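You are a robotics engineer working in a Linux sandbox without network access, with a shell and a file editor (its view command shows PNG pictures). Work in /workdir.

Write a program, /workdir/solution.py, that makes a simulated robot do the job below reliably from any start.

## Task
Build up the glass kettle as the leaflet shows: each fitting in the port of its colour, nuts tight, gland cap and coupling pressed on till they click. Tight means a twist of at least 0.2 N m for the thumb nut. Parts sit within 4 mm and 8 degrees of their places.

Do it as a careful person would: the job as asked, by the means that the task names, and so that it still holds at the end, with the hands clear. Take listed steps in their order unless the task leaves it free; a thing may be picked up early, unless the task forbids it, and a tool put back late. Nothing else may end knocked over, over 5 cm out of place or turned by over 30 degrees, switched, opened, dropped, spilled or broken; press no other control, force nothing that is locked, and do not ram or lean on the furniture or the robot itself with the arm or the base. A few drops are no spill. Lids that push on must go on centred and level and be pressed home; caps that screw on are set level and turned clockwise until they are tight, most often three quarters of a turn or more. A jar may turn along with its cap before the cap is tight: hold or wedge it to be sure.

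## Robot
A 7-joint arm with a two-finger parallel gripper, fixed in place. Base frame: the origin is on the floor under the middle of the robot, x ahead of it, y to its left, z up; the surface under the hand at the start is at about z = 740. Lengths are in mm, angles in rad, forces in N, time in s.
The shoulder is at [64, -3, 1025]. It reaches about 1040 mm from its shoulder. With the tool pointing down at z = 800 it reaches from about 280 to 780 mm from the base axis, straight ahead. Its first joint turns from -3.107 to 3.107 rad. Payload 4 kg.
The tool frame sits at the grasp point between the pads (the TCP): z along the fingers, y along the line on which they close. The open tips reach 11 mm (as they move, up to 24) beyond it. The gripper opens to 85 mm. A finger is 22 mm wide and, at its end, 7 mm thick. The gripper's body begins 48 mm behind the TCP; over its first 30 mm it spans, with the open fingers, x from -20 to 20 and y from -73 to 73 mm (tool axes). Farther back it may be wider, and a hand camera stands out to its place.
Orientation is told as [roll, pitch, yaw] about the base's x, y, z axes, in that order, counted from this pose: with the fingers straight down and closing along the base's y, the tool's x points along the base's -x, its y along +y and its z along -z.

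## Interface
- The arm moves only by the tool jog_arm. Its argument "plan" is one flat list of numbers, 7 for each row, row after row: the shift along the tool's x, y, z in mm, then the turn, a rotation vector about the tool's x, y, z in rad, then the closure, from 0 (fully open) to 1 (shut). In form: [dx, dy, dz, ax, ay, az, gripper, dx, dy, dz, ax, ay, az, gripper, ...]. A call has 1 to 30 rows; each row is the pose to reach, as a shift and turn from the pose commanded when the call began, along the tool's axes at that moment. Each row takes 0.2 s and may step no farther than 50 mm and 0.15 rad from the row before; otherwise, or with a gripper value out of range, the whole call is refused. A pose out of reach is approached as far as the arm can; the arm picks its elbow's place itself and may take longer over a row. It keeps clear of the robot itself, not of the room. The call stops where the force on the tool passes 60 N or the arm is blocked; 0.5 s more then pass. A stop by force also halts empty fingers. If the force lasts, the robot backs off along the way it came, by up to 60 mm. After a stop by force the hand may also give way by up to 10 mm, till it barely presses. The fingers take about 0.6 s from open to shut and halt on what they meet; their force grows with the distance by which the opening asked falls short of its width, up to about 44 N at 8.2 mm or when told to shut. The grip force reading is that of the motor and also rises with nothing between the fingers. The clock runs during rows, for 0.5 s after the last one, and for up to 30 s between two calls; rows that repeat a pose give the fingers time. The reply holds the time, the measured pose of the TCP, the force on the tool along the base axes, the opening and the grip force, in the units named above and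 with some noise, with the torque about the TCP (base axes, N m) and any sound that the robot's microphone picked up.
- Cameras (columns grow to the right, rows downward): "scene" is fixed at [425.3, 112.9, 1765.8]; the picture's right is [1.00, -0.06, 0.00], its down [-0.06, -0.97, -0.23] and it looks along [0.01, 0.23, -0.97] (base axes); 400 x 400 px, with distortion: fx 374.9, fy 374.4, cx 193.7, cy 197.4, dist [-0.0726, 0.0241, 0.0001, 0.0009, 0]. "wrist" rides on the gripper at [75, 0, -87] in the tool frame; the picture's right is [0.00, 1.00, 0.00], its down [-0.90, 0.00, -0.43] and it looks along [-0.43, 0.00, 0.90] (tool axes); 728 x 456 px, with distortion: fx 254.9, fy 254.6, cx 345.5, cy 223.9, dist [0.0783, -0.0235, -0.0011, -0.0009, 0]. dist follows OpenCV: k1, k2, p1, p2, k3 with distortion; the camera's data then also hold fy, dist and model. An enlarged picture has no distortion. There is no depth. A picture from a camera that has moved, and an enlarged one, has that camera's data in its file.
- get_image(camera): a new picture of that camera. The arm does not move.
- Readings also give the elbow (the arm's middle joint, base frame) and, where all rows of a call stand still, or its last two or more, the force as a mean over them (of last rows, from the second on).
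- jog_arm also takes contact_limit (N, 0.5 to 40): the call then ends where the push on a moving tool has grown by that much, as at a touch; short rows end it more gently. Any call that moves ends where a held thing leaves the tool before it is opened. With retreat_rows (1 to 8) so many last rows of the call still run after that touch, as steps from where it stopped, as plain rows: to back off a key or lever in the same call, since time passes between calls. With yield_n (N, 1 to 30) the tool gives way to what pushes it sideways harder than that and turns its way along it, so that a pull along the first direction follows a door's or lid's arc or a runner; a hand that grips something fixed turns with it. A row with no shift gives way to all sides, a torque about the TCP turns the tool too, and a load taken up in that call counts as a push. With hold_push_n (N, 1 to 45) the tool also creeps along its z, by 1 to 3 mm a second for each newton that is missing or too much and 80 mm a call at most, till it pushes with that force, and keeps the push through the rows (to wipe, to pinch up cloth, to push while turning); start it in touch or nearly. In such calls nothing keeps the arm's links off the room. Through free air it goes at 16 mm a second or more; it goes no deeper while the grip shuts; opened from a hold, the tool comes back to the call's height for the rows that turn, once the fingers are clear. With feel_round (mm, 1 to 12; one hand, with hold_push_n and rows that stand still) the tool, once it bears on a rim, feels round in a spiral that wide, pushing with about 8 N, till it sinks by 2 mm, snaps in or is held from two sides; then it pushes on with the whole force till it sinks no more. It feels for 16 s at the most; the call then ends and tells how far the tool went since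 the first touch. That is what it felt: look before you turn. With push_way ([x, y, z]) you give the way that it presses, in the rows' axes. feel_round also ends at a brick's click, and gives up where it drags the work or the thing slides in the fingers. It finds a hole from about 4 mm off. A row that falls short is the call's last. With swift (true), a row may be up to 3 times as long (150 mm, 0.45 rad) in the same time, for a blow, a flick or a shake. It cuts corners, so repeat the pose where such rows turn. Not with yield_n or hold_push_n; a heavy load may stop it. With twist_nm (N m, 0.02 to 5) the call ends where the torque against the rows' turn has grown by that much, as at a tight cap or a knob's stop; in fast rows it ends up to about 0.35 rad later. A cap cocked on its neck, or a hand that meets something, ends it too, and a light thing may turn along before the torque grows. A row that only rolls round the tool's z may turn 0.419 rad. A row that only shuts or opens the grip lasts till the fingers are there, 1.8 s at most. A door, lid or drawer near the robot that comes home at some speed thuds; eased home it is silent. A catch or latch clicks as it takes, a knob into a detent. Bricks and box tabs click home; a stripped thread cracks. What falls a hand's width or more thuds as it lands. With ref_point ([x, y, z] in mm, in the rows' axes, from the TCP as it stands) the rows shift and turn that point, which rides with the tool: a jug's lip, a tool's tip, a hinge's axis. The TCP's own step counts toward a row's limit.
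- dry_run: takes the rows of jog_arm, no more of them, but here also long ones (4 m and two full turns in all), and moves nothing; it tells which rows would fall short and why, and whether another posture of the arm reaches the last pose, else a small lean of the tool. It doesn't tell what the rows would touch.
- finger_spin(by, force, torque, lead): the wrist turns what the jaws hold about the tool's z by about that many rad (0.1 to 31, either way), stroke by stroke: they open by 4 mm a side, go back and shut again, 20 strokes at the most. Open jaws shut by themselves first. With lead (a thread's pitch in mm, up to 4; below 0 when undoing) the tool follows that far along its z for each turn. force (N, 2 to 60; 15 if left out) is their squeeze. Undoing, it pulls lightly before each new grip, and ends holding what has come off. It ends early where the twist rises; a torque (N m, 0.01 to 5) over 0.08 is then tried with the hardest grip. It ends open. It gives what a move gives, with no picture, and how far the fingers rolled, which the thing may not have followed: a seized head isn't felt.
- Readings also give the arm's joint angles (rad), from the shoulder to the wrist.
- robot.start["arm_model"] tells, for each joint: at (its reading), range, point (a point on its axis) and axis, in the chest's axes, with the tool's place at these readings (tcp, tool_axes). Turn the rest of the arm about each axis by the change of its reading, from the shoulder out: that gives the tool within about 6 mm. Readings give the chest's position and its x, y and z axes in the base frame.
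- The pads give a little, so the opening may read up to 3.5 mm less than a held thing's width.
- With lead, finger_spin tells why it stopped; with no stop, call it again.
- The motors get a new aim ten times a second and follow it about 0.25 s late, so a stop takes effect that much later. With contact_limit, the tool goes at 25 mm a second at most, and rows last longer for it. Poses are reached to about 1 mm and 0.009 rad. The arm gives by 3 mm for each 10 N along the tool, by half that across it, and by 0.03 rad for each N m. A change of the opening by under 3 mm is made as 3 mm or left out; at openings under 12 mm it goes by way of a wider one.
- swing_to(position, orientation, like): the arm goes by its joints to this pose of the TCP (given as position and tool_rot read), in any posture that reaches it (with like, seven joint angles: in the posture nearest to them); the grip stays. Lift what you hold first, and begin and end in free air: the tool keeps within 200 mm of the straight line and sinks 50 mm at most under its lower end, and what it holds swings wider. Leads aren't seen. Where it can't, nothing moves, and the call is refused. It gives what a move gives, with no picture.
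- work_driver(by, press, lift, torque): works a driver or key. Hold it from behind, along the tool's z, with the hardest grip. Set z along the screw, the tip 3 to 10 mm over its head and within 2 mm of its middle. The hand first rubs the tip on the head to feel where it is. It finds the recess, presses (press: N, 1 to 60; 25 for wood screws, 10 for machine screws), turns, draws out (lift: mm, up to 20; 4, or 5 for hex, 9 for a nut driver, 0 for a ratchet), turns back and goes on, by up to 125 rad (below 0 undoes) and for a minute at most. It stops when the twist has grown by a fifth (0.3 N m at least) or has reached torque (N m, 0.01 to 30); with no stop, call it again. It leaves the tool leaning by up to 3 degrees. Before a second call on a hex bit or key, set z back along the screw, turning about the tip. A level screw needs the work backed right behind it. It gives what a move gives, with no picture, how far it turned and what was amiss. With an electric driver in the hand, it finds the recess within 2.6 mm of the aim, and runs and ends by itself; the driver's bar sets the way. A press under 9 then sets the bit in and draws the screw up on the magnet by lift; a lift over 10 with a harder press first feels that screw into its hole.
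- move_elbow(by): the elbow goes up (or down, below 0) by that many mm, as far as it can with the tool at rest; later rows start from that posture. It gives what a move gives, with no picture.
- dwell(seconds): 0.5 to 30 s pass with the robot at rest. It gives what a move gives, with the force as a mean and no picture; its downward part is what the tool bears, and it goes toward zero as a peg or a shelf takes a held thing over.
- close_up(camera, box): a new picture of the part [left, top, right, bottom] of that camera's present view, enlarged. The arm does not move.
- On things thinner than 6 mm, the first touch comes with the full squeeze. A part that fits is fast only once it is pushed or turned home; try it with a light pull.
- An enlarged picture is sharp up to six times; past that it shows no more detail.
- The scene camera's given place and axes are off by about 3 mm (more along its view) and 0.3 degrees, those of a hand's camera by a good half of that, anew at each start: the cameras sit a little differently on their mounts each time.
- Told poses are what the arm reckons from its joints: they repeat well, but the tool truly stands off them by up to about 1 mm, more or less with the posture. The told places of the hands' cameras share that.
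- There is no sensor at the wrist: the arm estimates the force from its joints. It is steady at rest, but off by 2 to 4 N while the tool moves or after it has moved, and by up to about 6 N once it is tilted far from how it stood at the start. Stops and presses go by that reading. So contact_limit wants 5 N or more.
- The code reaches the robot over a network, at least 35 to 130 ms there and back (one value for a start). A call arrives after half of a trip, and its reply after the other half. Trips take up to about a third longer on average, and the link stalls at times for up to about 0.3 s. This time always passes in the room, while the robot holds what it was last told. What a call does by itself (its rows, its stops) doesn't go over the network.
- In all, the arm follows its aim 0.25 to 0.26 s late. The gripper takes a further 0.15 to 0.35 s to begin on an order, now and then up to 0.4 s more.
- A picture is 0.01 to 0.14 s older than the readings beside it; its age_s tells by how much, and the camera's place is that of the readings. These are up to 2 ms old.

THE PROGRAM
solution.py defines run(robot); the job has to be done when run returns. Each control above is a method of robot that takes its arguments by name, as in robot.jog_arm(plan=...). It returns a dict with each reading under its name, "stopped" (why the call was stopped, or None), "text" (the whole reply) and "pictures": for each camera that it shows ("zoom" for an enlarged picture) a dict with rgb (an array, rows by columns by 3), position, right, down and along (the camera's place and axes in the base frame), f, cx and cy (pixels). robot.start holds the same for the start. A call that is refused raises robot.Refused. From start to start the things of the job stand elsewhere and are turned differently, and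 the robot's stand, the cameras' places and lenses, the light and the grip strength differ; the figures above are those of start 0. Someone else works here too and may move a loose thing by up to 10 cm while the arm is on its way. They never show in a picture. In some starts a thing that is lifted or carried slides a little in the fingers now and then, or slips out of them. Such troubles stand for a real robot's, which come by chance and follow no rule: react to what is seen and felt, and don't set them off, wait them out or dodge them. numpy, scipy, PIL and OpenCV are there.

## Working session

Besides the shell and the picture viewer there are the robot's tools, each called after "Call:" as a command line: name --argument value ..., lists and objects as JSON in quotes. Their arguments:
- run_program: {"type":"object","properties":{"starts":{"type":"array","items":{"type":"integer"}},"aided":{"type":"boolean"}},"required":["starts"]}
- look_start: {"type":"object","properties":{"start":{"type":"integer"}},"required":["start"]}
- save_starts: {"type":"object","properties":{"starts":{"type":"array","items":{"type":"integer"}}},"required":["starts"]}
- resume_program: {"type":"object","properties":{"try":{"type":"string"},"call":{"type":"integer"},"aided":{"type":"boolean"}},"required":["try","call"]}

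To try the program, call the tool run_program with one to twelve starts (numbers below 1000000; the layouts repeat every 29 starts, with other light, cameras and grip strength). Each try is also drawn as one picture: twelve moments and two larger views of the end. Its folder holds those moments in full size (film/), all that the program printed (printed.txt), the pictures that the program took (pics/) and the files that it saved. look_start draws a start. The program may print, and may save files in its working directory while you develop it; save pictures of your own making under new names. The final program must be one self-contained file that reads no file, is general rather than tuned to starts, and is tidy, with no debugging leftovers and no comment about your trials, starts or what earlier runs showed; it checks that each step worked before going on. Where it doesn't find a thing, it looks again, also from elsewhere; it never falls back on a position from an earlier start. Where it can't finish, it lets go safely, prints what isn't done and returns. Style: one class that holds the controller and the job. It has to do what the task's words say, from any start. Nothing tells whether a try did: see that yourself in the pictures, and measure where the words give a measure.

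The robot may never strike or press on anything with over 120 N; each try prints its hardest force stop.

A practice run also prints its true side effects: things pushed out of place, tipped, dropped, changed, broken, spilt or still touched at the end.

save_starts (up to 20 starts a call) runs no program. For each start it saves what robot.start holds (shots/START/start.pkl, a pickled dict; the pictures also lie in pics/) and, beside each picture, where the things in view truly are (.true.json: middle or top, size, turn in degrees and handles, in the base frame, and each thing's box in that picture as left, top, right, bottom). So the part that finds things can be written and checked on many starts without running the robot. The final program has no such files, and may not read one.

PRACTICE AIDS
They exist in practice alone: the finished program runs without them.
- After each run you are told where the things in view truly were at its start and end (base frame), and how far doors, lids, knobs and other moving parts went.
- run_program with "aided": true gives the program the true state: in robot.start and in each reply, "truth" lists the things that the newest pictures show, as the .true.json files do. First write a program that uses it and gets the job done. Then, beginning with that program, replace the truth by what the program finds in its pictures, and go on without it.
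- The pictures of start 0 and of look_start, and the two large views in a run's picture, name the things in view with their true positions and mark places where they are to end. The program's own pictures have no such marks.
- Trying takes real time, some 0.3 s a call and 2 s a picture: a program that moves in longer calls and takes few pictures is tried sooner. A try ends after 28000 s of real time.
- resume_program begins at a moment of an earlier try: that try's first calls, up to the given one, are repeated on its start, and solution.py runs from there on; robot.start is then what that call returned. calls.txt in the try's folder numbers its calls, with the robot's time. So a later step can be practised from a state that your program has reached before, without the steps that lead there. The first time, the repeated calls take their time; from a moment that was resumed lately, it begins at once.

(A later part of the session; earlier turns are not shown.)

```bash
cd /workdir && cat dev/f_*.py
```

```text
class KettleBuilder:
    """The arm's controller and the job."""

    def __init__(self, robot):
        self.robot = robot
        start = robot.start
        model, chest = start["arm_model"], np.array(start["chest position"])
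        self.zero = np.array(model["at"])
        self.limits = np.array(model["range"])
        self.joint_points = np.array(model["point"]) + chest
        self.joint_axes = unit(model["axis"])
        self.zero_tool = (np.array(model["tcp"]) + chest, np.array(model["tool_axes"]).T)
        self.base = self.joint_points[0] * [1, 1, 0]
        self.lens = start["pictures"]["wrist"]
        self.gains = balance_of([self.lens])
        self.mount = np.zeros(6)
        self.opening = OPEN
        self.held = None
        self.loose = {}
        self.fitted = {}
        self.missed = []
        self.moved = []
        self.tried = []
        self.leeway = 0.0
        self.setbacks = 0
        self.strayed = False
        self.clicked = False
        self.random = np.random.default_rng(0)
        self.scenery = np.zeros((0, 3))
        self.bare_spots = np.zeros((0, 3))
        self.note(start)

    # ------------------------------------------------------------ the arm

    def note(self, reply):
        """Takes in the readings of a reply; raises LookupError if the held part is gone."""
        self.tool = (np.array(reply["position"], float),
                     Rotation.from_euler("xyz", reply["tool_rot"]).as_matrix() @ TOOL_DOWN)
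        self.joints = np.array(reply["joint angles"])
        self.width, self.force = reply["width"], np.array(reply["contact_force"])
        self.clicked |= any(sound in str(reply.get("heard")) for sound in ("snap", "click"))
        if self.held and ("left the tool" in (reply["stopped"] or "") or self.width < self.held["width"] - 4.5):
            name, self.held = self.held["name"], None
            self.missed.append((name, self.tool[0]))
            raise LookupError(f"the {name} slipped out of the fingers")
        return reply

    def jog(self, rows, **options):
        """Runs rows of shifts and turns; raises LookupError if the hand runs into something unawares."""
        closure = float(np.clip(1 - self.opening / OPEN, 0, 1))
        reply = self.note(self.robot.jog_arm(plan=[float(x) for row in rows for x in (*row, closure)], **options))
        if not options and reply["stopped"] and np.any(rows):
            if "force" in reply["stopped"] or "blocked" in reply["stopped"]:
                raise LookupError("the hand ran into something")
        return reply

    def forward(self, joints):
        """Tool poses, and the joints' points and axes, for rows of joint angles."""
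        count = len(joints)
        shift, rotation = np.zeros((count, 3)), np.tile(np.eye(3), (count, 1, 1))
        points, axes = [], []
        for k, (point, axis) in enumerate(zip(self.joint_points, self.joint_axes)):
            points.append(shift + rotation @ point)
            axes.append(rotation @ axis)
            rotation = rotation @ turn(np.outer(joints[:, k] - self.zero[k], axis))
            shift = points[-1] - rotation @ point
        return shift + rotation @ self.zero_tool[0], rotation @ self.zero_tool[1], np.stack(points, 1), np.stack(axes, 1)

    def solve(self, positions, rotations, joints, rounds=25):
        """Joint angles for tool poses, from a guess whose elbow swivel is kept, and how far they keep from trouble."""
        joints = np.array(joints, float)
        for _ in range(rounds):
            at, turned, points, axes = self.forward(joints)
            error = np.hstack([(positions - at) / 300, turn_of(rotations @ turned.transpose(0, 2, 1))])
            if np.abs(error).max() < 5e-4:
                break
            columns = np.concatenate([np.cross(axes, at[:, None] - points) / 300, axes], -1)
            columns[:, 2] = 0
            step = columns @ np.linalg.solve(columns.transpose(0, 2, 1) @ columns + 1e-3 * np.eye(6), error[..., None])
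            joints += step[..., 0] / np.maximum(1, np.abs(step).max(1) / 0.6)
        margin = np.minimum(joints - self.limits[:, 0], self.limits[:, 1] - joints).min(1)
        margin = np.minimum.reduce([margin, joints[:, 3] - 0.2, joints[:, 5] - 0.1, joints[:, 1] + 0.7])
        return joints, np.where(np.abs(error).max(1) < 3e-3, margin, -1.0)

    def postures(self, tools):
        """The elbow-up posture for each tool pose, and how awkward it is (infinite where there is none)."""
        positions, rotations = (np.array([tool[k] for tool in tools]) for k in (0, 1))
        guess = np.tile([0.0, 0.5, 0.0, 1.4, 0.0, 1.2, 0.0], (len(tools), 1))
        guess[:, 0] = azimuth((positions - WRIST_LENGTH * rotations[:, :, 2] - self.base).T)
        guess[:, 6] = wrap(azimuth(rotations[:, :, 0].T) - guess[:, 0])
        joints = self.solve(positions, rotations, guess)[0]
        flipped = wrap(joints[:, 5]) < 0
        joints[flipped] = (joints[flipped] + [0, 0, 0, 0, np.pi, 0, np.pi]) * [1, 1, 1, 1, 1, -1, 1]
        joints, margin = self.solve(positions, rotations, wrap(joints), 6)
        return joints, np.where(margin > 0.08, 4 * np.maximum(0.4 - margin, 0) + 0.1 * np.abs(joints[:, 4]), np.inf)

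    def follow(self, tools, step=45.0, settle=0, **options):
        """Takes the tool through these poses; returns the last reply."""
        path = [self.tool]
        for position, rotation in tools:
            last_position, last_rotation = path[-1]
            swing = turn_of(rotation @ last_rotation.T)
            count = int(max(np.linalg.norm(position - last_position) / step, np.linalg.norm(swing) / 0.135)) + 1
            path += [(last_position + (position - last_position) * k / count, turn(swing * k / count) @ last_rotation)
                     for k in range(1, count + 1)]
        path = path[1:] + path[-1:] * settle
        reference = self.tool
        while True:
            rows, path = path[:30], path[30:]
            shifts = [compose(inverse(reference), pose) for pose in rows]
            reply = self.jog([(*shift, *turn_of(rotation)) for shift, rotation in shifts], **options)
            if reply["stopped"] or not path:
                return reply
            reference = rows[-1]

    def move(self, tool, **options):
        return self.follow([tool], **options)

    def rise(self, height, **options):
        return self.move(above(self.tool, height), **options)

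    def set_opening(self, opening):
        self.opening = float(np.clip(opening, 0, OPEN))
        return self.jog(np.zeros((1, 6)))

    def roll(self, angle, advance=0.0, **options):
        """Turns the hand about its own axis, clockwise as seen from the wrist, and moves it along that axis."""
        shares = np.linspace(0, 1, int(abs(angle) / 0.4) + 2)[1:]
        return self.jog(np.outer(shares, (0, 0, advance, 0, 0, angle)), **options)

    def swing(self, tool, joints):
        try:
            self.note(self.robot.swing_to(
                position=tool[0].tolist(), like=joints.tolist(),
                orientation=Rotation.from_matrix(tool[1] @ TOOL_DOWN).as_euler("xyz").tolist()))
        except self.robot.Refused:
            return False
        return True

    def joint_path(self, first, last):
        """Tool poses along a straight line between two postures, spaced to fit the arm's rows."""
        positions, rotations = self.forward(np.linspace(first, last, 200))[:2]
        effort = np.maximum(np.linalg.norm(np.diff(positions, axis=0), axis=1) / 42,
                            np.linalg.norm(turn_of(rotations[1:] @ rotations[:-1].transpose(0, 2, 1)), axis=1) / 0.115)
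        effort = np.r_[0, np.cumsum(effort)]
        picks = np.searchsorted(effort, np.linspace(0, effort[-1], int(effort[-1]) + 2)[1:-1])
        return [(positions[k], rotations[k]) for k in picks]

    def parts(self, *but):
        """Shapes and poses of the kettle and of the parts that aren't in the hand."""
        return [(shape_of(name), pose) for name, pose in {**self.fitted, **self.loose}.items() if name not in but]

    def surfaces(self, *but):
        return np.vstack([np.zeros((0, 3))] + [placed(pose, surface_of(shape)) for shape, pose in self.parts(*but)])

    def obstacles(self, *but):
        return np.vstack([self.scenery, self.surfaces(*but)])

    def room_at(self, tool, points, floor=0.0):
        """How far the hand and what it holds would keep from these points and from a level above the table."""
        bodies = [(tool, hand_boxes(self.opening + 9))]
        if self.held:
            bodies.append((compose(tool, self.held["pose"]), box_of(shape_of(self.held["name"]))))
        return min(clearance(pose, boxes, points, floor) for pose, boxes in bodies)

    def raised(self, tool, joints, height):
        """A pose that the arm reaches at some height over a tool pose, or as nearly over it as can be."""
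        outward = (tool[0] - WRIST_LENGTH * tool[1][:, 2] - self.base) * [1, 1, 0]
        pull = unit(outward) * np.sign(450 - np.linalg.norm(outward))
        positions = tool[0] + max(height - tool[0][2], 0) * UP + np.arange(0, 300, 20)[:, None] * pull
        postures, margin = self.solve(positions, np.tile(tool[1], (15, 1, 1)), np.tile(joints, (15, 1)))
        best = np.argmax(margin > 0.03)
        if margin[best] > 0.03:
            return (positions[best], tool[1]), postures[best]
        joints = np.clip(postures[margin.argmax()], self.limits[:, 0] + 0.05, self.limits[:, 1] - 0.05)
        return tuple(entry[0] for entry in self.forward(joints[None])[:2]), joints

    def travel(self, tool):
        """Takes the hand to a pose, over everything that stands in its way."""
        joints, points = self.postures([tool])[0][0], self.obstacles()
        floor = 115.0 * (np.linalg.norm((tool[0] - self.tool[0])[:2]) > 90)
        for height in np.arange(min(self.tool[0][2], tool[0][2]), TABLE_Z + 600, 35):
            (first, start), (last, end) = self.raised(self.tool, self.joints, height), self.raised(tool, joints, height)
            path = [first] + self.joint_path(start, end) + [last]
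            if all(self.room_at(pose, points, floor) > 25 for pose in path):
                break
        if np.abs(end - start).max() < 0.5:
            return self.follow(path + [tool], settle=1)
        self.move(first)
        line = unit(last[0] - first[0])
        stray = max(np.linalg.norm(np.cross(pose[0] - first[0], line)) for pose in path)
        if stray > 180 or not self.swing(last, end):
            self.follow(path[1:])
            if np.abs(self.joints - end).max() > 0.3:
                self.swing(last, end)
        return self.move(tool, settle=1)

    def easiest(self, tools, room=10.0):
        """Of these tool poses, the one with room round it that the arm takes most easily."""
        if not tools:
            return None
        joints, cost = self.postures(tools)
        cost += 0.25 * np.abs(joints - self.joints).max(1)
        points = self.obstacles()
        return next((tools[k] for k in np.argsort(cost)
                     if np.isfinite(cost[k]) and self.room_at(tools[k], points) > room), None)

    # ------------------------------------------------------------ the camera

    def camera_at(self, tool):
        eye, axes = compose(tool, (CAMERA_AT, camera_axes()))
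        return {"eye": eye, "axes": axes, "f": self.lens["f"], "centre": np.array([self.lens["cx"], self.lens["cy"]])}

    def picture(self, points, border=0.0, tiles=1):
        """An enlarged picture from the hand's camera that shows these points and so many mm round them."""
        pixels, depth = project(self.camera_at(self.tool), np.atleast_2d(points))
        size = np.array(self.lens["rgb"].shape[1::-1], float)
        pad = (border * self.lens["f"] / depth)[:, None]
        low, high = (pixels - pad).min(0), (pixels + pad).max(0)
        half = size / 2 * np.clip(((high - low) / size).max(), 1 / 6, 1)
        corner, tile = np.clip((low + high) / 2, half, size - half) - half, 2 * half / tiles
        pictures = []
        for place in itertools.product(range(tiles), repeat=2):
            box = np.clip(corner + tile * np.add(place, [[-0.02], [1.02]]), 0, size).round().astype(int)
            pictures.append(self.robot.close_up(camera="wrist", box=box.ravel().tolist())["pictures"]["zoom"])
        return make_view(joined(pictures) if tiles > 1 else pictures[0], self.gains, self.mount, self.width)

    def viewpoints(self, eye, target):
        """Tool poses that put the camera at eye and see the target clear of the fingers."""
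        sight = unit(target - eye)
        tools = []
        for yaw in np.arange(16) * np.pi / 8:
            for clear in (0.2, 0.45):
                rotation = frame(sight, -heading(yaw)) @ turn([0, CAMERA_LEAN - clear, 0])
                if rotation[2, 2] < -0.45:
                    tools.append((eye - rotation @ CAMERA_AT, rotation))
        return tools

    def look_from(self, eye, target, border, tiles=1):
        """A picture of a target from an eye point, or from as near to it as the arm gets."""
        outward = unit((eye - self.base) * [1, 1, 0])
        for pull in np.arange(0, 300, 35) * np.sign(520 - (eye - self.base) @ outward):
            tool = self.easiest(self.viewpoints(eye + pull * outward, target), room=30)
            if tool:
                self.travel(tool)
                return [self.picture(target, border, tiles)]
        return []

    def step_aside(self, tool, sides=(0, np.pi)):
        """Takes the hand to a little above and aside of a pose, for another line of sight."""
        sideways = azimuth(tool[1][:, 1])
        for height in (40, 90, 140):
            for swerves in ((0,), (0.8, -0.8, 1.5, -1.5)):
                places = [70 * heading(sideways + side + swerve) + height * UP for side in sides for swerve in swerves]
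                aside = self.easiest([(tool[0] + place, tool[1]) for place in places], 20)
                if aside:
                    return self.travel(aside)

    def views_round(self, tool, points, border, both_sides=False):
        """Pictures from a little aside of a tool pose and from the pose itself, where the hand stays."""
        views = [self.picture(points, border) for sides in ([(0,), (np.pi,)] if both_sides else [(0, np.pi)])
                 if self.step_aside(tool, sides)]
        self.travel(tool)
        return views + [self.picture(points, border)]

    def look_down_on(self, points, border, both_sides=False):
        """Pictures of something on the kettle, with the hand upright and all it holds clear of what is fitted."""
        points = np.atleast_2d(points)
        top = max(placed(pose, UP * length_of(shape_of(name)))[2] for name, pose in self.fitted.items())
        reach = placed(self.held["pose"], surface_of(shape_of(self.held["name"])))[:, 2].max() if self.held else 0.0
        over = np.r_[points.mean(0)[:2], max(top + 30 + max(reach, 20), points[:, 2].max() + 85)]
        tool = (over, tool_down(azimuth(over - self.base) + np.pi))
        return self.views_round(self.raised(tool, self.postures([tool])[0][0], 0)[0], points, border, both_sides)
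```

```bash
cd /workdir && cat dev/g_*.py
```

```text
    # ------------------------------------------------------------ finding and measuring

    def find_kettle(self):
        """Finds the kettle and learns from it how the hand's camera sits on its mount."""
        pictures = self.robot.start["pictures"]
        views = [make_view(pictures["wrist"], self.gains, self.mount, OPEN)]
        for aside in (-0.9, 0.9, 0.0):
            scene = pictures["scene"]
            for centre in find_flange(views + [make_view(scene, balance_of([scene]))])[:2]:
                if self.calibrate(centre):
                    return
            self.travel((self.base + 400 * heading(aside) + (TABLE_Z + 380) * UP, tool_down(aside + np.pi)))
            pictures = self.robot.get_image(camera="scene")["pictures"]
            views.append(make_view(self.robot.get_image(camera="wrist")["pictures"]["wrist"], self.gains, self.mount, OPEN))
        raise RuntimeError("the kettle isn't to be found")

    def calibrate(self, centre):
        outward = azimuth(centre - self.base)
        over = self.easiest([(centre + 300 * UP, tool_down(outward + np.pi))])
        if not over:
            return False
        self.travel(over)
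        views = [self.picture(centre + 100 * UP, 115)]
        pose = (centre, turn(UP * (outward - np.pi / 2)))
        pose = fit("kettle", pose, views, [10, 10, 0.5, 0.001, 0.001, 0.001], search=20, reach=3)[0]
        pose, support = max((fit("kettle", rolled(pose, angle), views, [1, 1, 0.5, 0.001, 0.001, 0.1], reach=4)
                             for angle in np.radians(np.arange(-54, 60, 6))), key=lambda result: result[1])
        if support < 0.4:
            return False
        pose, views = (np.r_[pose[0][:2], TABLE_Z], pose[1]), []
        for roll in (0.0, -2.0, 2.0):
            over = (pose[0] + 270 * UP, tool_down(outward + np.pi + roll))
            self.travel(over)
            views.append(self.picture(pose[0] + 100 * UP, 105))
            self.rise(-90, settle=1)
            views.append(self.picture(pose[0] + 100 * UP, 95))
            self.rise(90)
        for reach in (5.0, 1.5):
            pose, support = fit("kettle", pose, views, [5, 5, 0.02, 0.003, 0.003, 0.03], reach=reach, mount=self.mount,
                                about=np.zeros(3))
        self.fitted["kettle"] = pose
        return support > 0.4

    def survey(self):
        """Looks over the whole bench for the loose parts and for what else stands there."""
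        kettle, close, wide = self.fitted["kettle"], [], []
        for row, y in enumerate((-220, -50, 120)):
            for x in (-300, -100, 100, 300)[::(-1) ** row]:
                target = placed(kettle, [0.85 * x, 0.8 * y, 0])
                eye = placed(kettle, [x, y, 440]) + 45 * (self.setbacks > 0) * heading(2.4 * self.setbacks)
                close += self.look_from(eye, target, 205, tiles=2)
                wide.append(self.picture(target, 2000))
        self.loose = {name: pose for name, pose in self.loose.items() if self.judge_in(name, pose, close)[0] > 0.65}
        self.identify(close, grid_round(placed(kettle, [0, -10, 0]), kettle[1], 420, 300, 2.5))
        grid = grid_round(kettle[0], kettle[1], 650, 450, 3.0)
        heights, bare = height_map(close + wide, grid, self.parts())
        self.scenery = points_of(heights, grid)
        rows, columns = np.nonzero(ndimage.binary_erosion(bare, iterations=8)[::8, ::8])
        self.bare_spots = grid_points(grid, 8 * rows, 8 * columns, 0 * rows)

    def unseen(self):
        """The parts that are unaccounted for."""
        return [name for name in JOB if name not in self.fitted and name not in self.loose]

    def identify(self, views, grid):
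        """Notes the unaccounted parts that the views show: first the plain ones, then ever fainter ones."""
        coarse, kettle = [halved(view) for view in views], self.fitted["kettle"]
        wanted = [shape_of(name) for name in self.unseen()]
        marks = find_marks(coarse, grid, wanted + ["dial"] * ("thermometer" in wanted), np.arange(6.0, 140.0, 6.0))
        found = {shape: [] for shape in MARKS if shape in wanted}
        for batch, bar in enumerate((0.85, 0.8, 0.75, 0.7, 0.65 - 0.03 * self.setbacks)):
            for shape in found:
                names = [name for name in self.unseen() if shape_of(name) == shape]
                for pose in sightings(shape, marks, batch, coarse, kettle, self.parts())[:len(names) + 5] if names else ():
                    merit, pose = self.judge_in(shape, pose, views)
                    found[shape].append((merit - 0.08 * self.misses_at(shape, pose), pose))
                for merit, pose in sorted(found[shape], key=lambda entry: -entry[0]):
                    mark = placed(pose, MARKS[shape][0] * UP)
                    if names and merit > bar and all(depth_in(*part, mark) < -1 for part in self.parts()):
                        self.loose[names.pop(0)] = pose
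                        self.scenery = self.scenery[depth_in(shape, pose, self.scenery) < -12]

    def look_for(self, name):
        """Looks for a part round where it was last missed, and failing that all over the bench."""
        places = [point for missed, point in self.missed if missed == name]
        if places:
            centre, views = np.r_[places[-1][:2], TABLE_Z], []
            for angle in azimuth(centre - self.base) + np.pi / 4 * np.array([1, 3, 5, 7]) + 0.4 * len(places):
                views += self.look_from(centre + 110 * heading(angle) + 400 * UP, centre, 190, tiles=2)
            self.identify(views, grid_round(centre, np.eye(3), 190, 190, 2.5))
        if name not in self.loose:
            self.survey()
        if name not in self.loose:
            raise LookupError(f"the {name} isn't to be found")

    def measure(self, name, pose, views, slack=4.0, sink=None, tilt=0.0005, roll=0.002, within=None):
        """The pose of a part that stands about here, and the share of its edges that the views bear out.

        The part may be off by slack across its axis and by sink along it; within names what it is a piece of.
        """
        shape, others = shape_of(name), self.parts(name, within)
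        if self.held:
            others.append((shape_of(self.held["name"]), compose(self.tool, self.held["pose"])))
        others = [other for other in others if np.linalg.norm(other[1][0] - pose[0]) < 250]
        spread = [slack, slack, sink or slack, tilt, tilt, roll]
        pose = fit(shape, pose, views, spread, search=1.5 * max(spread), reach=2.5, finest=1.0, others=others, axes=pose[1])[0]
        return fit(shape, pose, views, spread, reach=1.0, finest=0.5, others=others, axes=pose[1])

    def judge(self, name, pose, views):
        """How well the views bear out a loose part at about this pose (about 1 for a true one), and its measured pose."""
        shape, upright = shape_of(name), tilt_of(pose) < 0.1 and name != "ring"
        piece, rise = ("dial", DIAL_FOOT) if upright and shape == "thermometer" else (name, 0.0)
        start = above(standing(pose), rise) if upright else pose
        pose = self.measure(piece, start, views, 5.0, tilt=0.0005 if upright else 0.05, roll=0.05, within=name)[0]
        merits = sorted(resemblance(shape_of(piece), pose, view) for view in views)
        merit = np.mean(merits[len(merits) > 2:]) / MARKS[shape_of(piece)][1]
        pose = above(pose, -rise)
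        lowest, sight = lowest_point(shape, pose[0], pose[1][:, 2]), views[-1]["eye"] - middle_of(shape, pose)
        merit += 0.02 * min(lowest + 3, 0) - 0.003 * np.clip(lowest - 5, 0, 15 if upright else 50)
        return merit - 0.1 * (not upright and shape not in SLIM), (pose[0] - min(lowest + 1, 0) * sight / sight[2], pose[1])

    def judge_in(self, name, pose, views):
        """Judges a loose part by those of many wide views that show it best."""
        shape = shape_of(name)
        chosen = views_of(middle_of(shape, pose), views, self.fitted["kettle"], 4)
        if len(chosen) < 2:
            return 0.0, pose
        return self.judge(name, pose, [cut_out(view, placed(pose, surface_of(shape)), 20) for view in chosen])

    def measure_loose(self, name, views):
        """Measures a loose part closely; raises LookupError if the views don't show it where it was."""
        merit, pose = self.judge(name, self.loose[name], views)
        if merit < max(0.72 - 0.15 * self.misses_at(shape_of(name), pose), 0.4):
            self.miss(name)
            raise LookupError(f"the {name} isn't where it was")
        self.loose[name] = pose

    def miss(self, name):
        self.missed.append((name, middle_of(shape_of(name), self.loose.pop(name))))

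    def misses_at(self, shape, pose):
        """How often a part of this shape has been sought in vain at about this pose."""
        return sum(shape_of(name) == shape and np.linalg.norm(point - middle_of(shape, pose)) < 15
                   for name, point in self.missed)

    def shift_kettle(self, name, pose):
        """Moves the records of all that is fitted along with one piece, which was found at this pose."""
        old = self.fitted[name]
        spin = turn(UP * turn_of(pose[1] @ old[1].T)[2] * (name in ("kettle", "plate")))
        motion = ((pose[0] - spin @ old[0]) * [1, 1, 0], spin)
        self.fitted = {other: compose(motion, at) for other, at in self.fitted.items()}

    def follow_kettle(self):
        """Looks where the kettle has been pushed to."""
        name = "plate" if "plate" in self.fitted else "kettle"
        pose = self.fitted[name]
        for slack, angles in ((60.0, np.linspace(-0.5, 0.5, 9)), (8.0, (0.0,))):
            views = self.look_down_on(placed(pose, surface_of("ring") + 100 * UP * (name == "kettle")), 30 + slack)
            pose, support = max((self.measure(name, rolled(pose, angle), views, slack, 0.3, roll=0.1, within="kettle")
                                 for angle in angles), key=lambda result: result[1])
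        if support > 0.3:
            self.shift_kettle(name, pose)

    def measure_shaft(self, views, slack, sink=0.05):
        """Notes how the stirrer leans, from the top of its shaft; returns the top's pose and its support."""
        stirrer = self.fitted["stirrer"]
        top, support = self.measure("shaft", (placed(stirrer, SHAFT_FOOT * UP), stirrer[1]), views, slack, sink,
                                    within="stirrer")
        if support > 0.35:
            self.fitted["stirrer"] = (stirrer[0], frame(top[0] - stirrer[0]))
        return top, support

    def measure_held(self):
        """Notes how the part lies in the fingers, from a new picture."""
        shape, pose = shape_of(self.held["name"]), compose(self.tool, self.held["pose"])
        points = placed(pose, surface_of(shape))
        view = self.picture(np.vstack([points, pose[0] - 15 * UP]), 20)
        pose, pads = compose(self.tool, self.held["pose"]), placed(self.tool, UP * (finger_reach(self.width) - 8))
        about, closing = placed(inverse(pose), pads), self.tool[1][:, 1]

        def fit_from(start, spread, depth_axis):
            for search, reach, finest in ((2.5, 1.5, 0.8), (0.0, 0.8, 0.4)):
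                start, support = fit(shape, start, [view], spread, search, reach, finest, about=about,
                                     axes=frame(depth_axis, closing))
            return start, support

        swing = 0.01 if shape in SLIM + ("ring", "plate") else 0.001
        sight = np.cross(closing, np.cross(middle_of(shape, pose) - view["eye"], closing))
        best, support = fit_from(pose, [0.3, 1.2, 0.03, swing, 0.001, 0.001], sight)
        if support < 0.3 or np.linalg.norm(placed(best, about) - pads) > 1.8:
            down = unit(np.cross(closing, np.cross(-UP, closing)))
            tries = []
            for drop, angle in itertools.product((0, 4, 8, 12, 17), (0, 0.1, -0.1, 0.22, -0.22, 0.36, -0.36)):
                axes = turn(angle * closing) @ pose[1]
                tries.append(fit_from((pads + drop * down - axes @ about, axes),
                                      [0.3, 1.5 if shape in SLIM else 0.05, 2.0, 0.03, 0.001, 0.001], down))
            slid, slid_support = max(tries, key=lambda result: result[1])
            if slid_support > support + 0.03:
                best, support = slid, slid_support
        if support < 0.2:
            raise LookupError(f"the {self.held['name']} lies askew in the fingers")
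        self.held["pose"] = compose(inverse(self.tool), best)
```

```bash
cd /workdir && cat dev/h_*.py dev/z_run.py
```

```text
    # ------------------------------------------------------------ planning a grip

    def seat_of(self, name):
        """The pose in which a part is fitted."""
        host, place = JOB[name][:2]
        return placed(self.fitted[host], place), self.fitted["kettle"][1]

    def hindrance(self, tool, width, points):
        """The drawback of coming down to a pose with the open hand, for want of room, and the opening to have.

        The points are those of other parts; the scenery, which is known less well, counts as shrunk by the leeway.
        """
        shut = hand_boxes(width)
        if height_of(tool, shut) < 1.5 or height_of(tool, shut[8:]) < 8:
            return np.inf, OPEN
        whole = [(cloud - tool[0]) @ tool[1] for cloud in (points, self.scenery)]
        near = [cloud[np.abs(cloud - [0, 0, -10]).max(1) < 125] for cloud in whole]

        def gap(boxes, clouds, height=0.0):
            boxes = boxes + height * tool[1][2]
            return min(gap_between(boxes, clouds[0]), gap_between(boxes, clouds[1]) + self.leeway)

        shut_gap = gap(shut[:8], near)
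        body = gap(shut[8:], whole) if shut_gap > 1 else 0.0
        for opening, drawback in ((width + 22, 0.0), (width + 14, 0.1), (width + 8, 0.4)) if body > 4 else ():
            boxes = hand_boxes(opening)
            open_gap = gap(boxes[:8], near)
            if open_gap > (0.5 if drawback > 0.1 else 2.5) and all(gap(boxes, whole, up) > 0.5 for up in (20, 45)):
                return drawback + 0.3 / min(open_gap, shut_gap) + 3 / body + 0.1 * self.leeway * (open_gap < 8), opening
        return np.inf, OPEN

    def plan(self, name, goals, way=0, drop=0, ignoring=None):
        """The best grip that takes a loose part to one of the goals from so far above it, or None.

        The hand may let go of the part up to drop above the goal.
        """
        shape, pose, points = shape_of(name), self.loose[name], self.surfaces(name, ignoring)
        lying = abs(pose[1][2, 2]) < 0.95
        angles = azimuth(pose[1][2]) * lying + np.arange(0, 2 * np.pi, np.pi / (36 if lying or self.leeway else 12))
        rolls = [(roll, rolled(pose, roll)) for roll in angles]
        choices = []
        for grip in grips_of(shape):
            if compose(goals[0], grip["tool"])[1][2, 2] < 0.05 and not (way and grip["blind"]):
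                boxes, tools = hand_boxes(grip["width"]), [(roll, compose(at, grip["tool"])) for roll, at in rolls]
                choices += [(grip, roll, tool) for roll, tool in tools if tool[1][2, 2] < -0.3 and height_of(tool, boxes) > 1.5]
        if not choices:
            return None
        costs = self.awkwardness([tool for _, _, tool in choices], 60)
        costs += [grip["drawback"] + abs(tool[1][2, 1]) + 0.3 * (1 + tool[1][2, 2]) for grip, _, tool in choices]
        for position, axes in self.tried:
            costs += [np.linalg.norm(tool[0] - position) < 10 and np.abs(tool[1] - axes).max() < 0.3 for _, _, tool in choices]
        best, endings = {"cost": np.inf}, {}
        for k in np.argsort(costs):
            grip, roll, tool = choices[k]
            if costs[k] + 0.25 >= best["cost"]:
                break
            key = (id(grip), roll * (name == "plate"))
            if key in endings and costs[k] + endings[key][0] >= best["cost"]:
                continue
            hindrance, opening = self.hindrance(tool, grip["width"], points)
            if costs[k] + hindrance >= best["cost"]:
                continue
            if key not in endings:
                endings[key] = self.ending(grip, [rolled(goal, key[1]) for goal in goals], way, drop, points)
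            cost = costs[k] + hindrance + endings[key][0]
            if cost < best["cost"]:
                best = {"cost": cost, "on": compose(rolled((np.zeros(3), np.eye(3)), roll), grip["tool"]),
                        "width": grip["width"], "opening": opening, **endings[key][1]}
        return best if "on" in best else None

    def awkwardness(self, tools, height):
        """How awkward each tool pose and the one so far above it are for the arm."""
        return self.postures(tools + [above(tool, height) for tool in tools])[1].reshape(2, -1).mean(0)

    def ending(self, grip, goals, way, drop, points):
        """The drawback and the details of the best way to bring a part in this grip to one of the goals."""
        tools = [compose(goal, grip["tool"]) for goal in goals]
        costs = self.awkwardness(tools, way + 70) + self.random.uniform(0, 0.2 * self.setbacks, len(tools))
        best = (np.inf, {})
        for short in np.arange(0, drop + 1, 4):
            for k in np.argsort(costs):
                if costs[k] + 0.04 * short + 0.1 >= best[0]:
                    break
                hindrance, opening = self.hindrance(above(tools[k], short), grip["width"], points)
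                if costs[k] + 0.04 * short + hindrance < best[0]:
                    best = (costs[k] + 0.04 * short + hindrance,
                            {"goal": goals[k], "end": tools[k], "short": short, "release": opening})
        return best

    def plan_fitting(self, name, ignoring=None):
        way, safe, rest = JOB[name][2:]
        seat = above(self.seat_of(name), rest * (name not in SNAPPING))
        seats = [rolled(seat, angle) for angle in np.arange(1 if name == "plate" else 24) * np.pi / 12]
        return self.plan(name, seats, way, min(safe - 3, 12) * (name in SLIM), ignoring)

    def plan_laying(self, name):
        """A plan that lays a loose part on a free spot within easy reach, or None."""
        shape, points = shape_of(name), np.vstack([self.obstacles(name), self.loose[name][0]])
        spots = self.bare_spots[np.linalg.norm(self.bare_spots - self.fitted["kettle"][0], axis=1) < 330]
        room = cKDTree(points[:, :2]).query(spots[:, :2])[0]
        merit = np.minimum(room, 110) - 0.4 * np.maximum(np.abs(np.linalg.norm((spots - self.base)[:, :2], axis=1) - 500) - 80, 0)
        for lying in (True,) if shape in SLIM else (False, True)[:1 + (shape not in ("ring", "plate"))]:
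            for spot in spots[np.argsort(-merit)[:20:5]]:
                goals = [resting_pose(shape, spot, direction, lying) for direction in np.arange(16) * np.pi / 8]
                goals = [goal for goal in goals if gap_between(box_of(shape), placed(inverse(goal), points)) > 12]
                plan = goals and self.plan(name, goals)
                if plan:
                    return plan

    def lying_on(self, name):
        """The loose parts that lie on this one or stand within it."""
        own = placed(self.loose[name], surface_of(shape_of(name)))
        if name == "ring":
            own = np.vstack([own, (own + self.loose[name][0]) / 2, self.loose[name][0]])
        tree, others = cKDTree(own[:, :2]), []
        for other, pose in self.loose.items():
            points = placed(pose, surface_of(shape_of(other)))
            distance, nearest = tree.query(points[:, :2])
            close = distance < 3
            if other != name and close.sum() > 3 and np.mean(points[close, 2] - own[nearest[close], 2]) > 3:
                others.append(other)
        return others

    # ------------------------------------------------------------ taking and laying down

    def take(self, name, plan):
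        """Measures a loose part closely and picks it up; returns False if it turns out to need another grip."""
        shape, expected = shape_of(name), compose(self.loose[name], plan["on"])
        self.opening = plan["opening"]
        outline = placed(self.loose[name], surface_of(shape))
        self.measure_loose(name, self.views_round(above(expected, 65), outline, 20, shape in SLIM))
        pose = self.loose[name]
        tool = compose(pose, plan["on"])
        tool = above(tool, max(1.6 - height_of(tool, hand_boxes(plan["width"])), 0))
        hindrance, opening = self.hindrance(tool, plan["width"], self.surfaces(name))
        if not np.isfinite(hindrance):
            if np.linalg.norm(tool[0] - expected[0]) > 2.5 or np.linalg.norm(turn_of(tool[1] @ expected[1].T)) > 0.06:
                return False
            opening = plan["opening"]
        self.opening = opening
        self.tried.append(tool)
        self.move(above(tool, 40))
        self.lower(above(tool, 8), tool)
        if self.tool[0][2] > tool[0][2] + 3:
            self.miss(name)
            raise LookupError(f"the fingers can't get round the {name}")
        self.set_opening(plan["width"] - 9)
        if not -4 < self.width - plan["width"] < 2.5:
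            self.miss(name)
            raise LookupError(f"the fingers missed the {name}")
        origin, axes = compose(inverse(self.tool), self.loose.pop(name))
        origin[1] = inverse(plan["on"])[0][1]
        self.held = {"name": name, "pose": (origin, frame(axes[:, 2] * [1, 0, 1], axes[:, 0])), "width": self.width,
                     "from": pose, "opening": opening}
        self.rise(40, step=10)
        return True

    def lower(self, *tools):
        """Takes the hand down through these poses until it bears on something, giving way to pushes from the side."""
        aside = np.zeros(3)
        for position, axes in tools:
            while self.tool[0][2] > position[2] + 1:
                before, force = self.tool[0][2], self.force
                step = 5 if before > position[2] + 14 else 2.5
                if not self.move((position + aside, axes), step=step, contact_limit=7.0)["stopped"]:
                    break
                push, gained = (self.force - force) * [1, 1, 0], before - self.tool[0][2]
                if np.linalg.norm(push) > 5:
                    aside += GIVE * push
                    self.move((self.tool[0] + GIVE * push, self.tool[1]))
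                if gained < 2:
                    return

    def push_down(self, force, **options):
        """Pushes straight down with a force, from where the hand is."""
        rows = np.zeros((1 if options else 5, 6))
        return self.jog(rows, hold_push_n=force, push_way=(-self.tool[1][2]).tolist(), **options)

    def snap(self):
        """Pushes down harder and harder until something has clicked."""
        for force in (15.0, 25.0, 35.0, 45.0):
            if not self.clicked:
                self.push_down(force)
        if not self.clicked:
            self.jog([(*(-2.4 * self.tool[1][2]), 0, 0, 0)] * 3, contact_limit=20.0)

    def tool_for(self, goal, near, keyed=False):
        """The tool's pose that puts the held part at a goal; unless that is keyed, turned about like the one near."""
        axes = goal[1] if keyed else frame(goal[1][:, 2], (near[1] @ self.held["pose"][1])[:, 0])
        return compose((goal[0], axes), inverse(self.held["pose"]))

    def let_go(self, opening):
        """Opens the fingers and draws them back."""
        self.held = None
        self.set_opening(opening)
        self.move((placed(self.tool, -35 * UP), self.tool[1]), step=10)

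    def lay_down(self, goal, near, opening):
        """Lays the held part down at a pose on the bench."""
        tool = self.tool_for(goal, near)
        self.travel(above(tool, 45))
        self.lower(above(tool, 8), above(tool, -2))
        self.loose[self.held["name"]] = compose(self.tool, self.held["pose"])
        self.let_go(opening)

    def lay_aside(self, name):
        """Moves a loose part to a free spot, unless that was done twice already; returns whether there was a way to."""
        plan = self.moved.count(name) < 2 and self.plan_laying(name)
        if plan and self.take(name, plan):
            self.lay_down(plan["goal"], plan["end"], plan["release"])
            self.moved.append(name)
        return bool(plan)

    def make_way_for(self, name):
        """Helps a part that no grip takes to its seat: moves it or a neighbour, or trusts the scenery less."""
        if self.leeway >= 6:
            middle = middle_of(shape_of(name), self.loose[name])
            neighbours = [other for other, pose in self.loose.items()
                          if other != name and np.linalg.norm(middle_of(shape_of(other), pose) - middle) < 130]
            if self.lay_aside(name) or any(self.plan_fitting(name, ignoring=other) and self.lay_aside(other)
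                                           for other in neighbours):
                return
        self.leeway += 3
        if self.leeway > 18:
            self.leeway = 0.0
            self.miss(name)
            raise LookupError(f"there is no way to take the {name}")

    # ------------------------------------------------------------ fitting

    def measure_seat(self, name, views):
        """The seat of a part as the views show it, or None."""
        shape, (host, place), seat = shape_of(name), JOB[name][:2], self.seat_of(name)
        if shape == "nut":
            seat, support = self.measure("stud", seat, views, 2.0, 0.05, within="kettle")
        elif shape == "coupling":
            seat, support = self.measure_shaft(views, 2.5)
        else:
            pose, support = self.measure(host, self.fitted[host], views, 3.0, 0.1, roll=0.01)
            seat = (placed(pose, place), pose[1] if shape == "plate" else seat[1])
            if support > 0.3 and host in ("kettle", "plate"):
                self.shift_kettle(host, pose)
        if shape == "gland" and support > 0.3:
            self.measure_shaft(views, 4.0)
        return standing(seat) if support > 0.3 else None

    def line_up(self, name, plan):
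        """Measures the held part and its seat and brings the one over the other; returns the seat."""
        (host, _, way), keyed = JOB[name][:3], name == "plate"
        border, steep = 100 if host == "kettle" and name not in NUTS else 60, plan["end"][1][2, 2] < -0.65
        seat, views = self.seat_of(name), []
        if steep and self.step_aside(above(self.tool_for(seat, plan["end"], keyed), way + 28)):
            views.append(self.picture(seat[0] + way * UP, border))
            self.measure_held()
            self.travel(above(self.tool_for(seat, plan["end"], keyed), way + 28))
            seat = self.measure_seat(name, views + [self.picture(seat[0] + way * UP, border)])
            if seat:
                return seat
        seat = self.measure_seat(name, self.look_down_on(self.seat_of(name)[0] + way * UP, border, True))
        if not seat:
            self.follow_kettle()
            seat = self.measure_seat(name, self.look_down_on(self.seat_of(name)[0] + way * UP, border, True))
        if not seat:
            raise LookupError(f"the {host} isn't where it was")
        self.travel(above(self.tool_for(seat, plan["end"], keyed), way + 28))
        self.measure_held()
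        return seat

    def insert(self, name, plan):
        """Lowers the held part into its seat, feeling for the way in if it catches; returns whether it is in."""
        way, safe, rest = JOB[name][2:]
        seat = self.line_up(name, plan)
        shaft_top = placed(self.fitted["stirrer"], 180 * UP) if name in ("plate", "gland") else seat[0]
        tool, end = self.tool_for(seat, plan["end"], name == "plate"), rest + plan["short"]
        entry = (tool[0] + (shaft_top - seat[0]) * [1, 1, 0], tool[1])
        path = [above(entry, way + 3), above(entry, way - 6), above(tool, max(way - 16, end)), above(tool, end + 6),
                above(tool, end if plan["short"] else end - 5)]
        self.move(above(entry, way + 12))
        self.clicked = False
        for feeling in (False, True, True):
            if feeling:
                self.push_down(16.0, feel_round=4.0)
                path = [(position + (self.tool[0] - position) * [1, 1, 0], axes) for position, axes in path]
            if self.tool[0][2] > tool[0][2] + end + 3:
                self.lower(*path)
            if self.tool[0][2] < tool[0][2] + safe:
                for force in (16.0, 28.0)[:1 + (name in PLUGS)]:
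                    if self.tool[0][2] > tool[0][2] + end + 2 and name not in NUTS:
                        self.push_down(force)
                return True
        self.rise(way + 20 - self.tool[0][2] + tool[0][2], step=8)
        return False

    def press(self, name, force):
        """Presses a fitted part home with the finger tips."""
        top = placed(self.fitted[name], length_of(name) * UP)
        self.opening = 13.0 if name in ("gland", "cap", "funnel", "condenser") else 0.0
        points, yaw = self.obstacles(name, "stirrer"), azimuth(top - self.base) + np.pi
        tools = [(top + finger_reach(self.opening) * UP, tool_down(yaw + angle)) for angle in np.linspace(-1.6, 1.6, 13)]
        costs = self.awkwardness(tools, 50) + [3 / max(self.room_at(above(tool, -5), points), 0.1) for tool in tools]
        tool = tools[np.argmin(costs + 0.05 * np.abs(np.arange(13) - 6))]
        self.travel(above(tool, 40))
        self.lower(above(tool, 26), above(tool, 5), above(tool, -8))
        if name in SNAPPING:
            self.snap()
        else:
            self.push_down(force)
        self.rise(55, step=10)

    def check(self, name, height=0.0):
        """Measures a part that should stand so high over its seat; returns by how much more it stands, or None."""
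        shape, seat = shape_of(name), self.seat_of(name)
        expected = above(seat, height)
        outline = placed(expected, surface_of(shape))
        views = self.look_down_on(outline[outline[:, 2] > self.fitted["kettle"][0][2] + 95], 20)
        if shape == "stirrer":
            self.fitted[name] = seat
            top, support = self.measure_shaft(views, 11.0, 0.5)
            return top[0][2] - seat[0][2] - SHAFT_FOOT if support > 0.35 else None
        tilt = 0.03 if shape in ("ring", "plate", "funnel", "condenser") else 0.0005
        pose, support = self.measure(name, expected, views, 2.0, 6.0, tilt)
        if support < 0.35 or np.linalg.norm((pose[0] - seat[0])[:2]) > 3.5 or tilt_of(pose) > 0.06:
            return None
        proud = pose[0][2] - expected[0][2]
        self.fitted[name] = pose if shape == "nut" or proud > 2.2 else above(pose, -proud)
        if shape == "plate":
            self.fitted["stirrer"] = self.seat_of("stirrer")
            self.measure_shaft(views, 5.0)
        return proud

    def fit_part(self, name):
        """Makes one attempt to get a part into its seat, or clears the way for one; returns whether the part sits."""
        if name not in self.loose:
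            self.look_for(name)
        if any(self.lay_aside(other) for other in self.lying_on(name)):
            return False
        plan = self.plan_fitting(name)
        if not plan:
            self.make_way_for(name)
            return False
        if not self.take(name, plan):
            return False
        if not (self.insert(name, plan) or self.insert(name, plan)):
            raise LookupError(f"the {name} doesn't go in")
        if name in SNAPPING:
            self.snap()
        self.fitted[name] = compose(self.tool, self.held["pose"])
        self.let_go(plan["release"])
        if name in SNAPPING and not self.clicked:
            self.press(name, 45.0)
        proud = self.check(name, JOB[name][4] * (name in NUTS))
        for force in () if name in ("ring", "stirrer", "plate") + NUTS else (22.0, 42.0):
            if proud is not None and proud > 2.2:
                self.press(name, force)
                proud = self.check(name)
        if proud is None or abs(proud) > 3:
            self.strayed = True
            raise LookupError(f"the {name} doesn't sit in its place")
        return True

    def screw(self, name, most, twist):
        """Turns a nut clockwise by at most an angle; returns whether it resisted a fresh stroke with this twist (N m)."""
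        foot, lowest = self.fitted[name][0], self.seat_of(name)[0][2]
        self.opening = 36.0
        tool = (foot + 29.5 * UP, tool_down(azimuth(foot - self.base) + np.pi))
        self.travel(above(tool, 30))
        self.lower(tool)
        tight = False
        while most > 0.3 and not tight:
            self.roll(self.joints[6] - 2.0)
            self.move((foot + 29.5 * UP, frame(-UP, self.tool[1][:, 0])))
            self.set_opening(15)
            if abs(self.width - 25.5) > 3:
                raise RuntimeError(f"the {name} isn't on its stud")
            angle, before = min(max(most, 2.0), 4.0), self.tool[1]
            lead = min(THREAD_PITCH / (2 * np.pi), max(foot[2] - lowest, 0) / angle)
            if self.roll(angle, lead * angle, twist_nm=twist)["stopped"]:
                angle = wrap(turn_of(before.T @ self.tool[1])[2] - 2) + 2
                tight = angle < 1.5
            foot, most = foot - lead * angle * UP, most - angle
            self.set_opening(36)
        self.fitted[name] = (foot, self.fitted[name][1])
        self.rise(35, step=15)
        return tight

    def tighten_nuts(self):
        """Runs all nuts down onto the plate, then tightens them in turn, twice round."""
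        for name in NUTS:
            left = self.fitted[name][0][2] - self.seat_of(name)[0][2]
            self.screw(name, (left - 0.6) / THREAD_PITCH * 2 * np.pi, 0.5)
        for most in (16.0, 4.0):
            for name in NUTS:
                if not (self.screw(name, most, 0.3) or self.screw(name, 12.0, 0.22)):
                    raise RuntimeError(f"the {name} doesn't come tight")
        for name in NUTS:
            proud = self.check(name)
            if proud is None or proud > 2.5:
                raise RuntimeError(f"the {name} isn't down on the plate")

    # ------------------------------------------------------------ the job

    def recover(self):
        """After a setback: puts back what the hand holds, and draws it clear."""
        if self.held:
            self.lay_down(self.held["from"], compose(self.held["from"], inverse(self.held["pose"])), self.held["opening"])
        else:
            self.set_opening(max(self.width + 8, 40))
            self.rise(40, contact_limit=15.0)
        if self.strayed:
            self.strayed = False
            self.follow_kettle()

    def complete(self, name):
        """Fits a part, trying again after setbacks."""
        self.setbacks, self.leeway, self.moved, self.tried, troubled = 0, 0.0, [], [], False
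        for _ in range(40):
            if self.setbacks > 7:
                break
            try:
                if troubled:
                    self.recover()
                troubled = False
                if self.fit_part(name):
                    return
            except LookupError as setback:
                print(f"Trying again: {setback}.")
                self.setbacks, troubled = self.setbacks + 1, True
                if name in self.fitted:
                    self.loose[name] = self.fitted.pop(name)
        raise RuntimeError(f"the {name} can't be fitted")

    def build(self):
        try:
            self.find_kettle()
            self.survey()
            if any(name in SLIM for name in self.unseen()):
                self.setbacks += 1
                self.survey()
            for name in JOB:
                self.complete(name)
                if name == NUTS[-1]:
                    self.tighten_nuts()
            print("The kettle is built up.")
        except (RuntimeError, LookupError, self.robot.Refused) as trouble:
            print(f"Stopped: {trouble}. Not fitted: {', '.join(name for name in JOB if name not in self.fitted)}.")
            with contextlib.suppress(LookupError, self.robot.Refused):
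                self.recover()
        self.rise(60, contact_limit=15.0)


def run(robot):
    KettleBuilder(robot).build()
```

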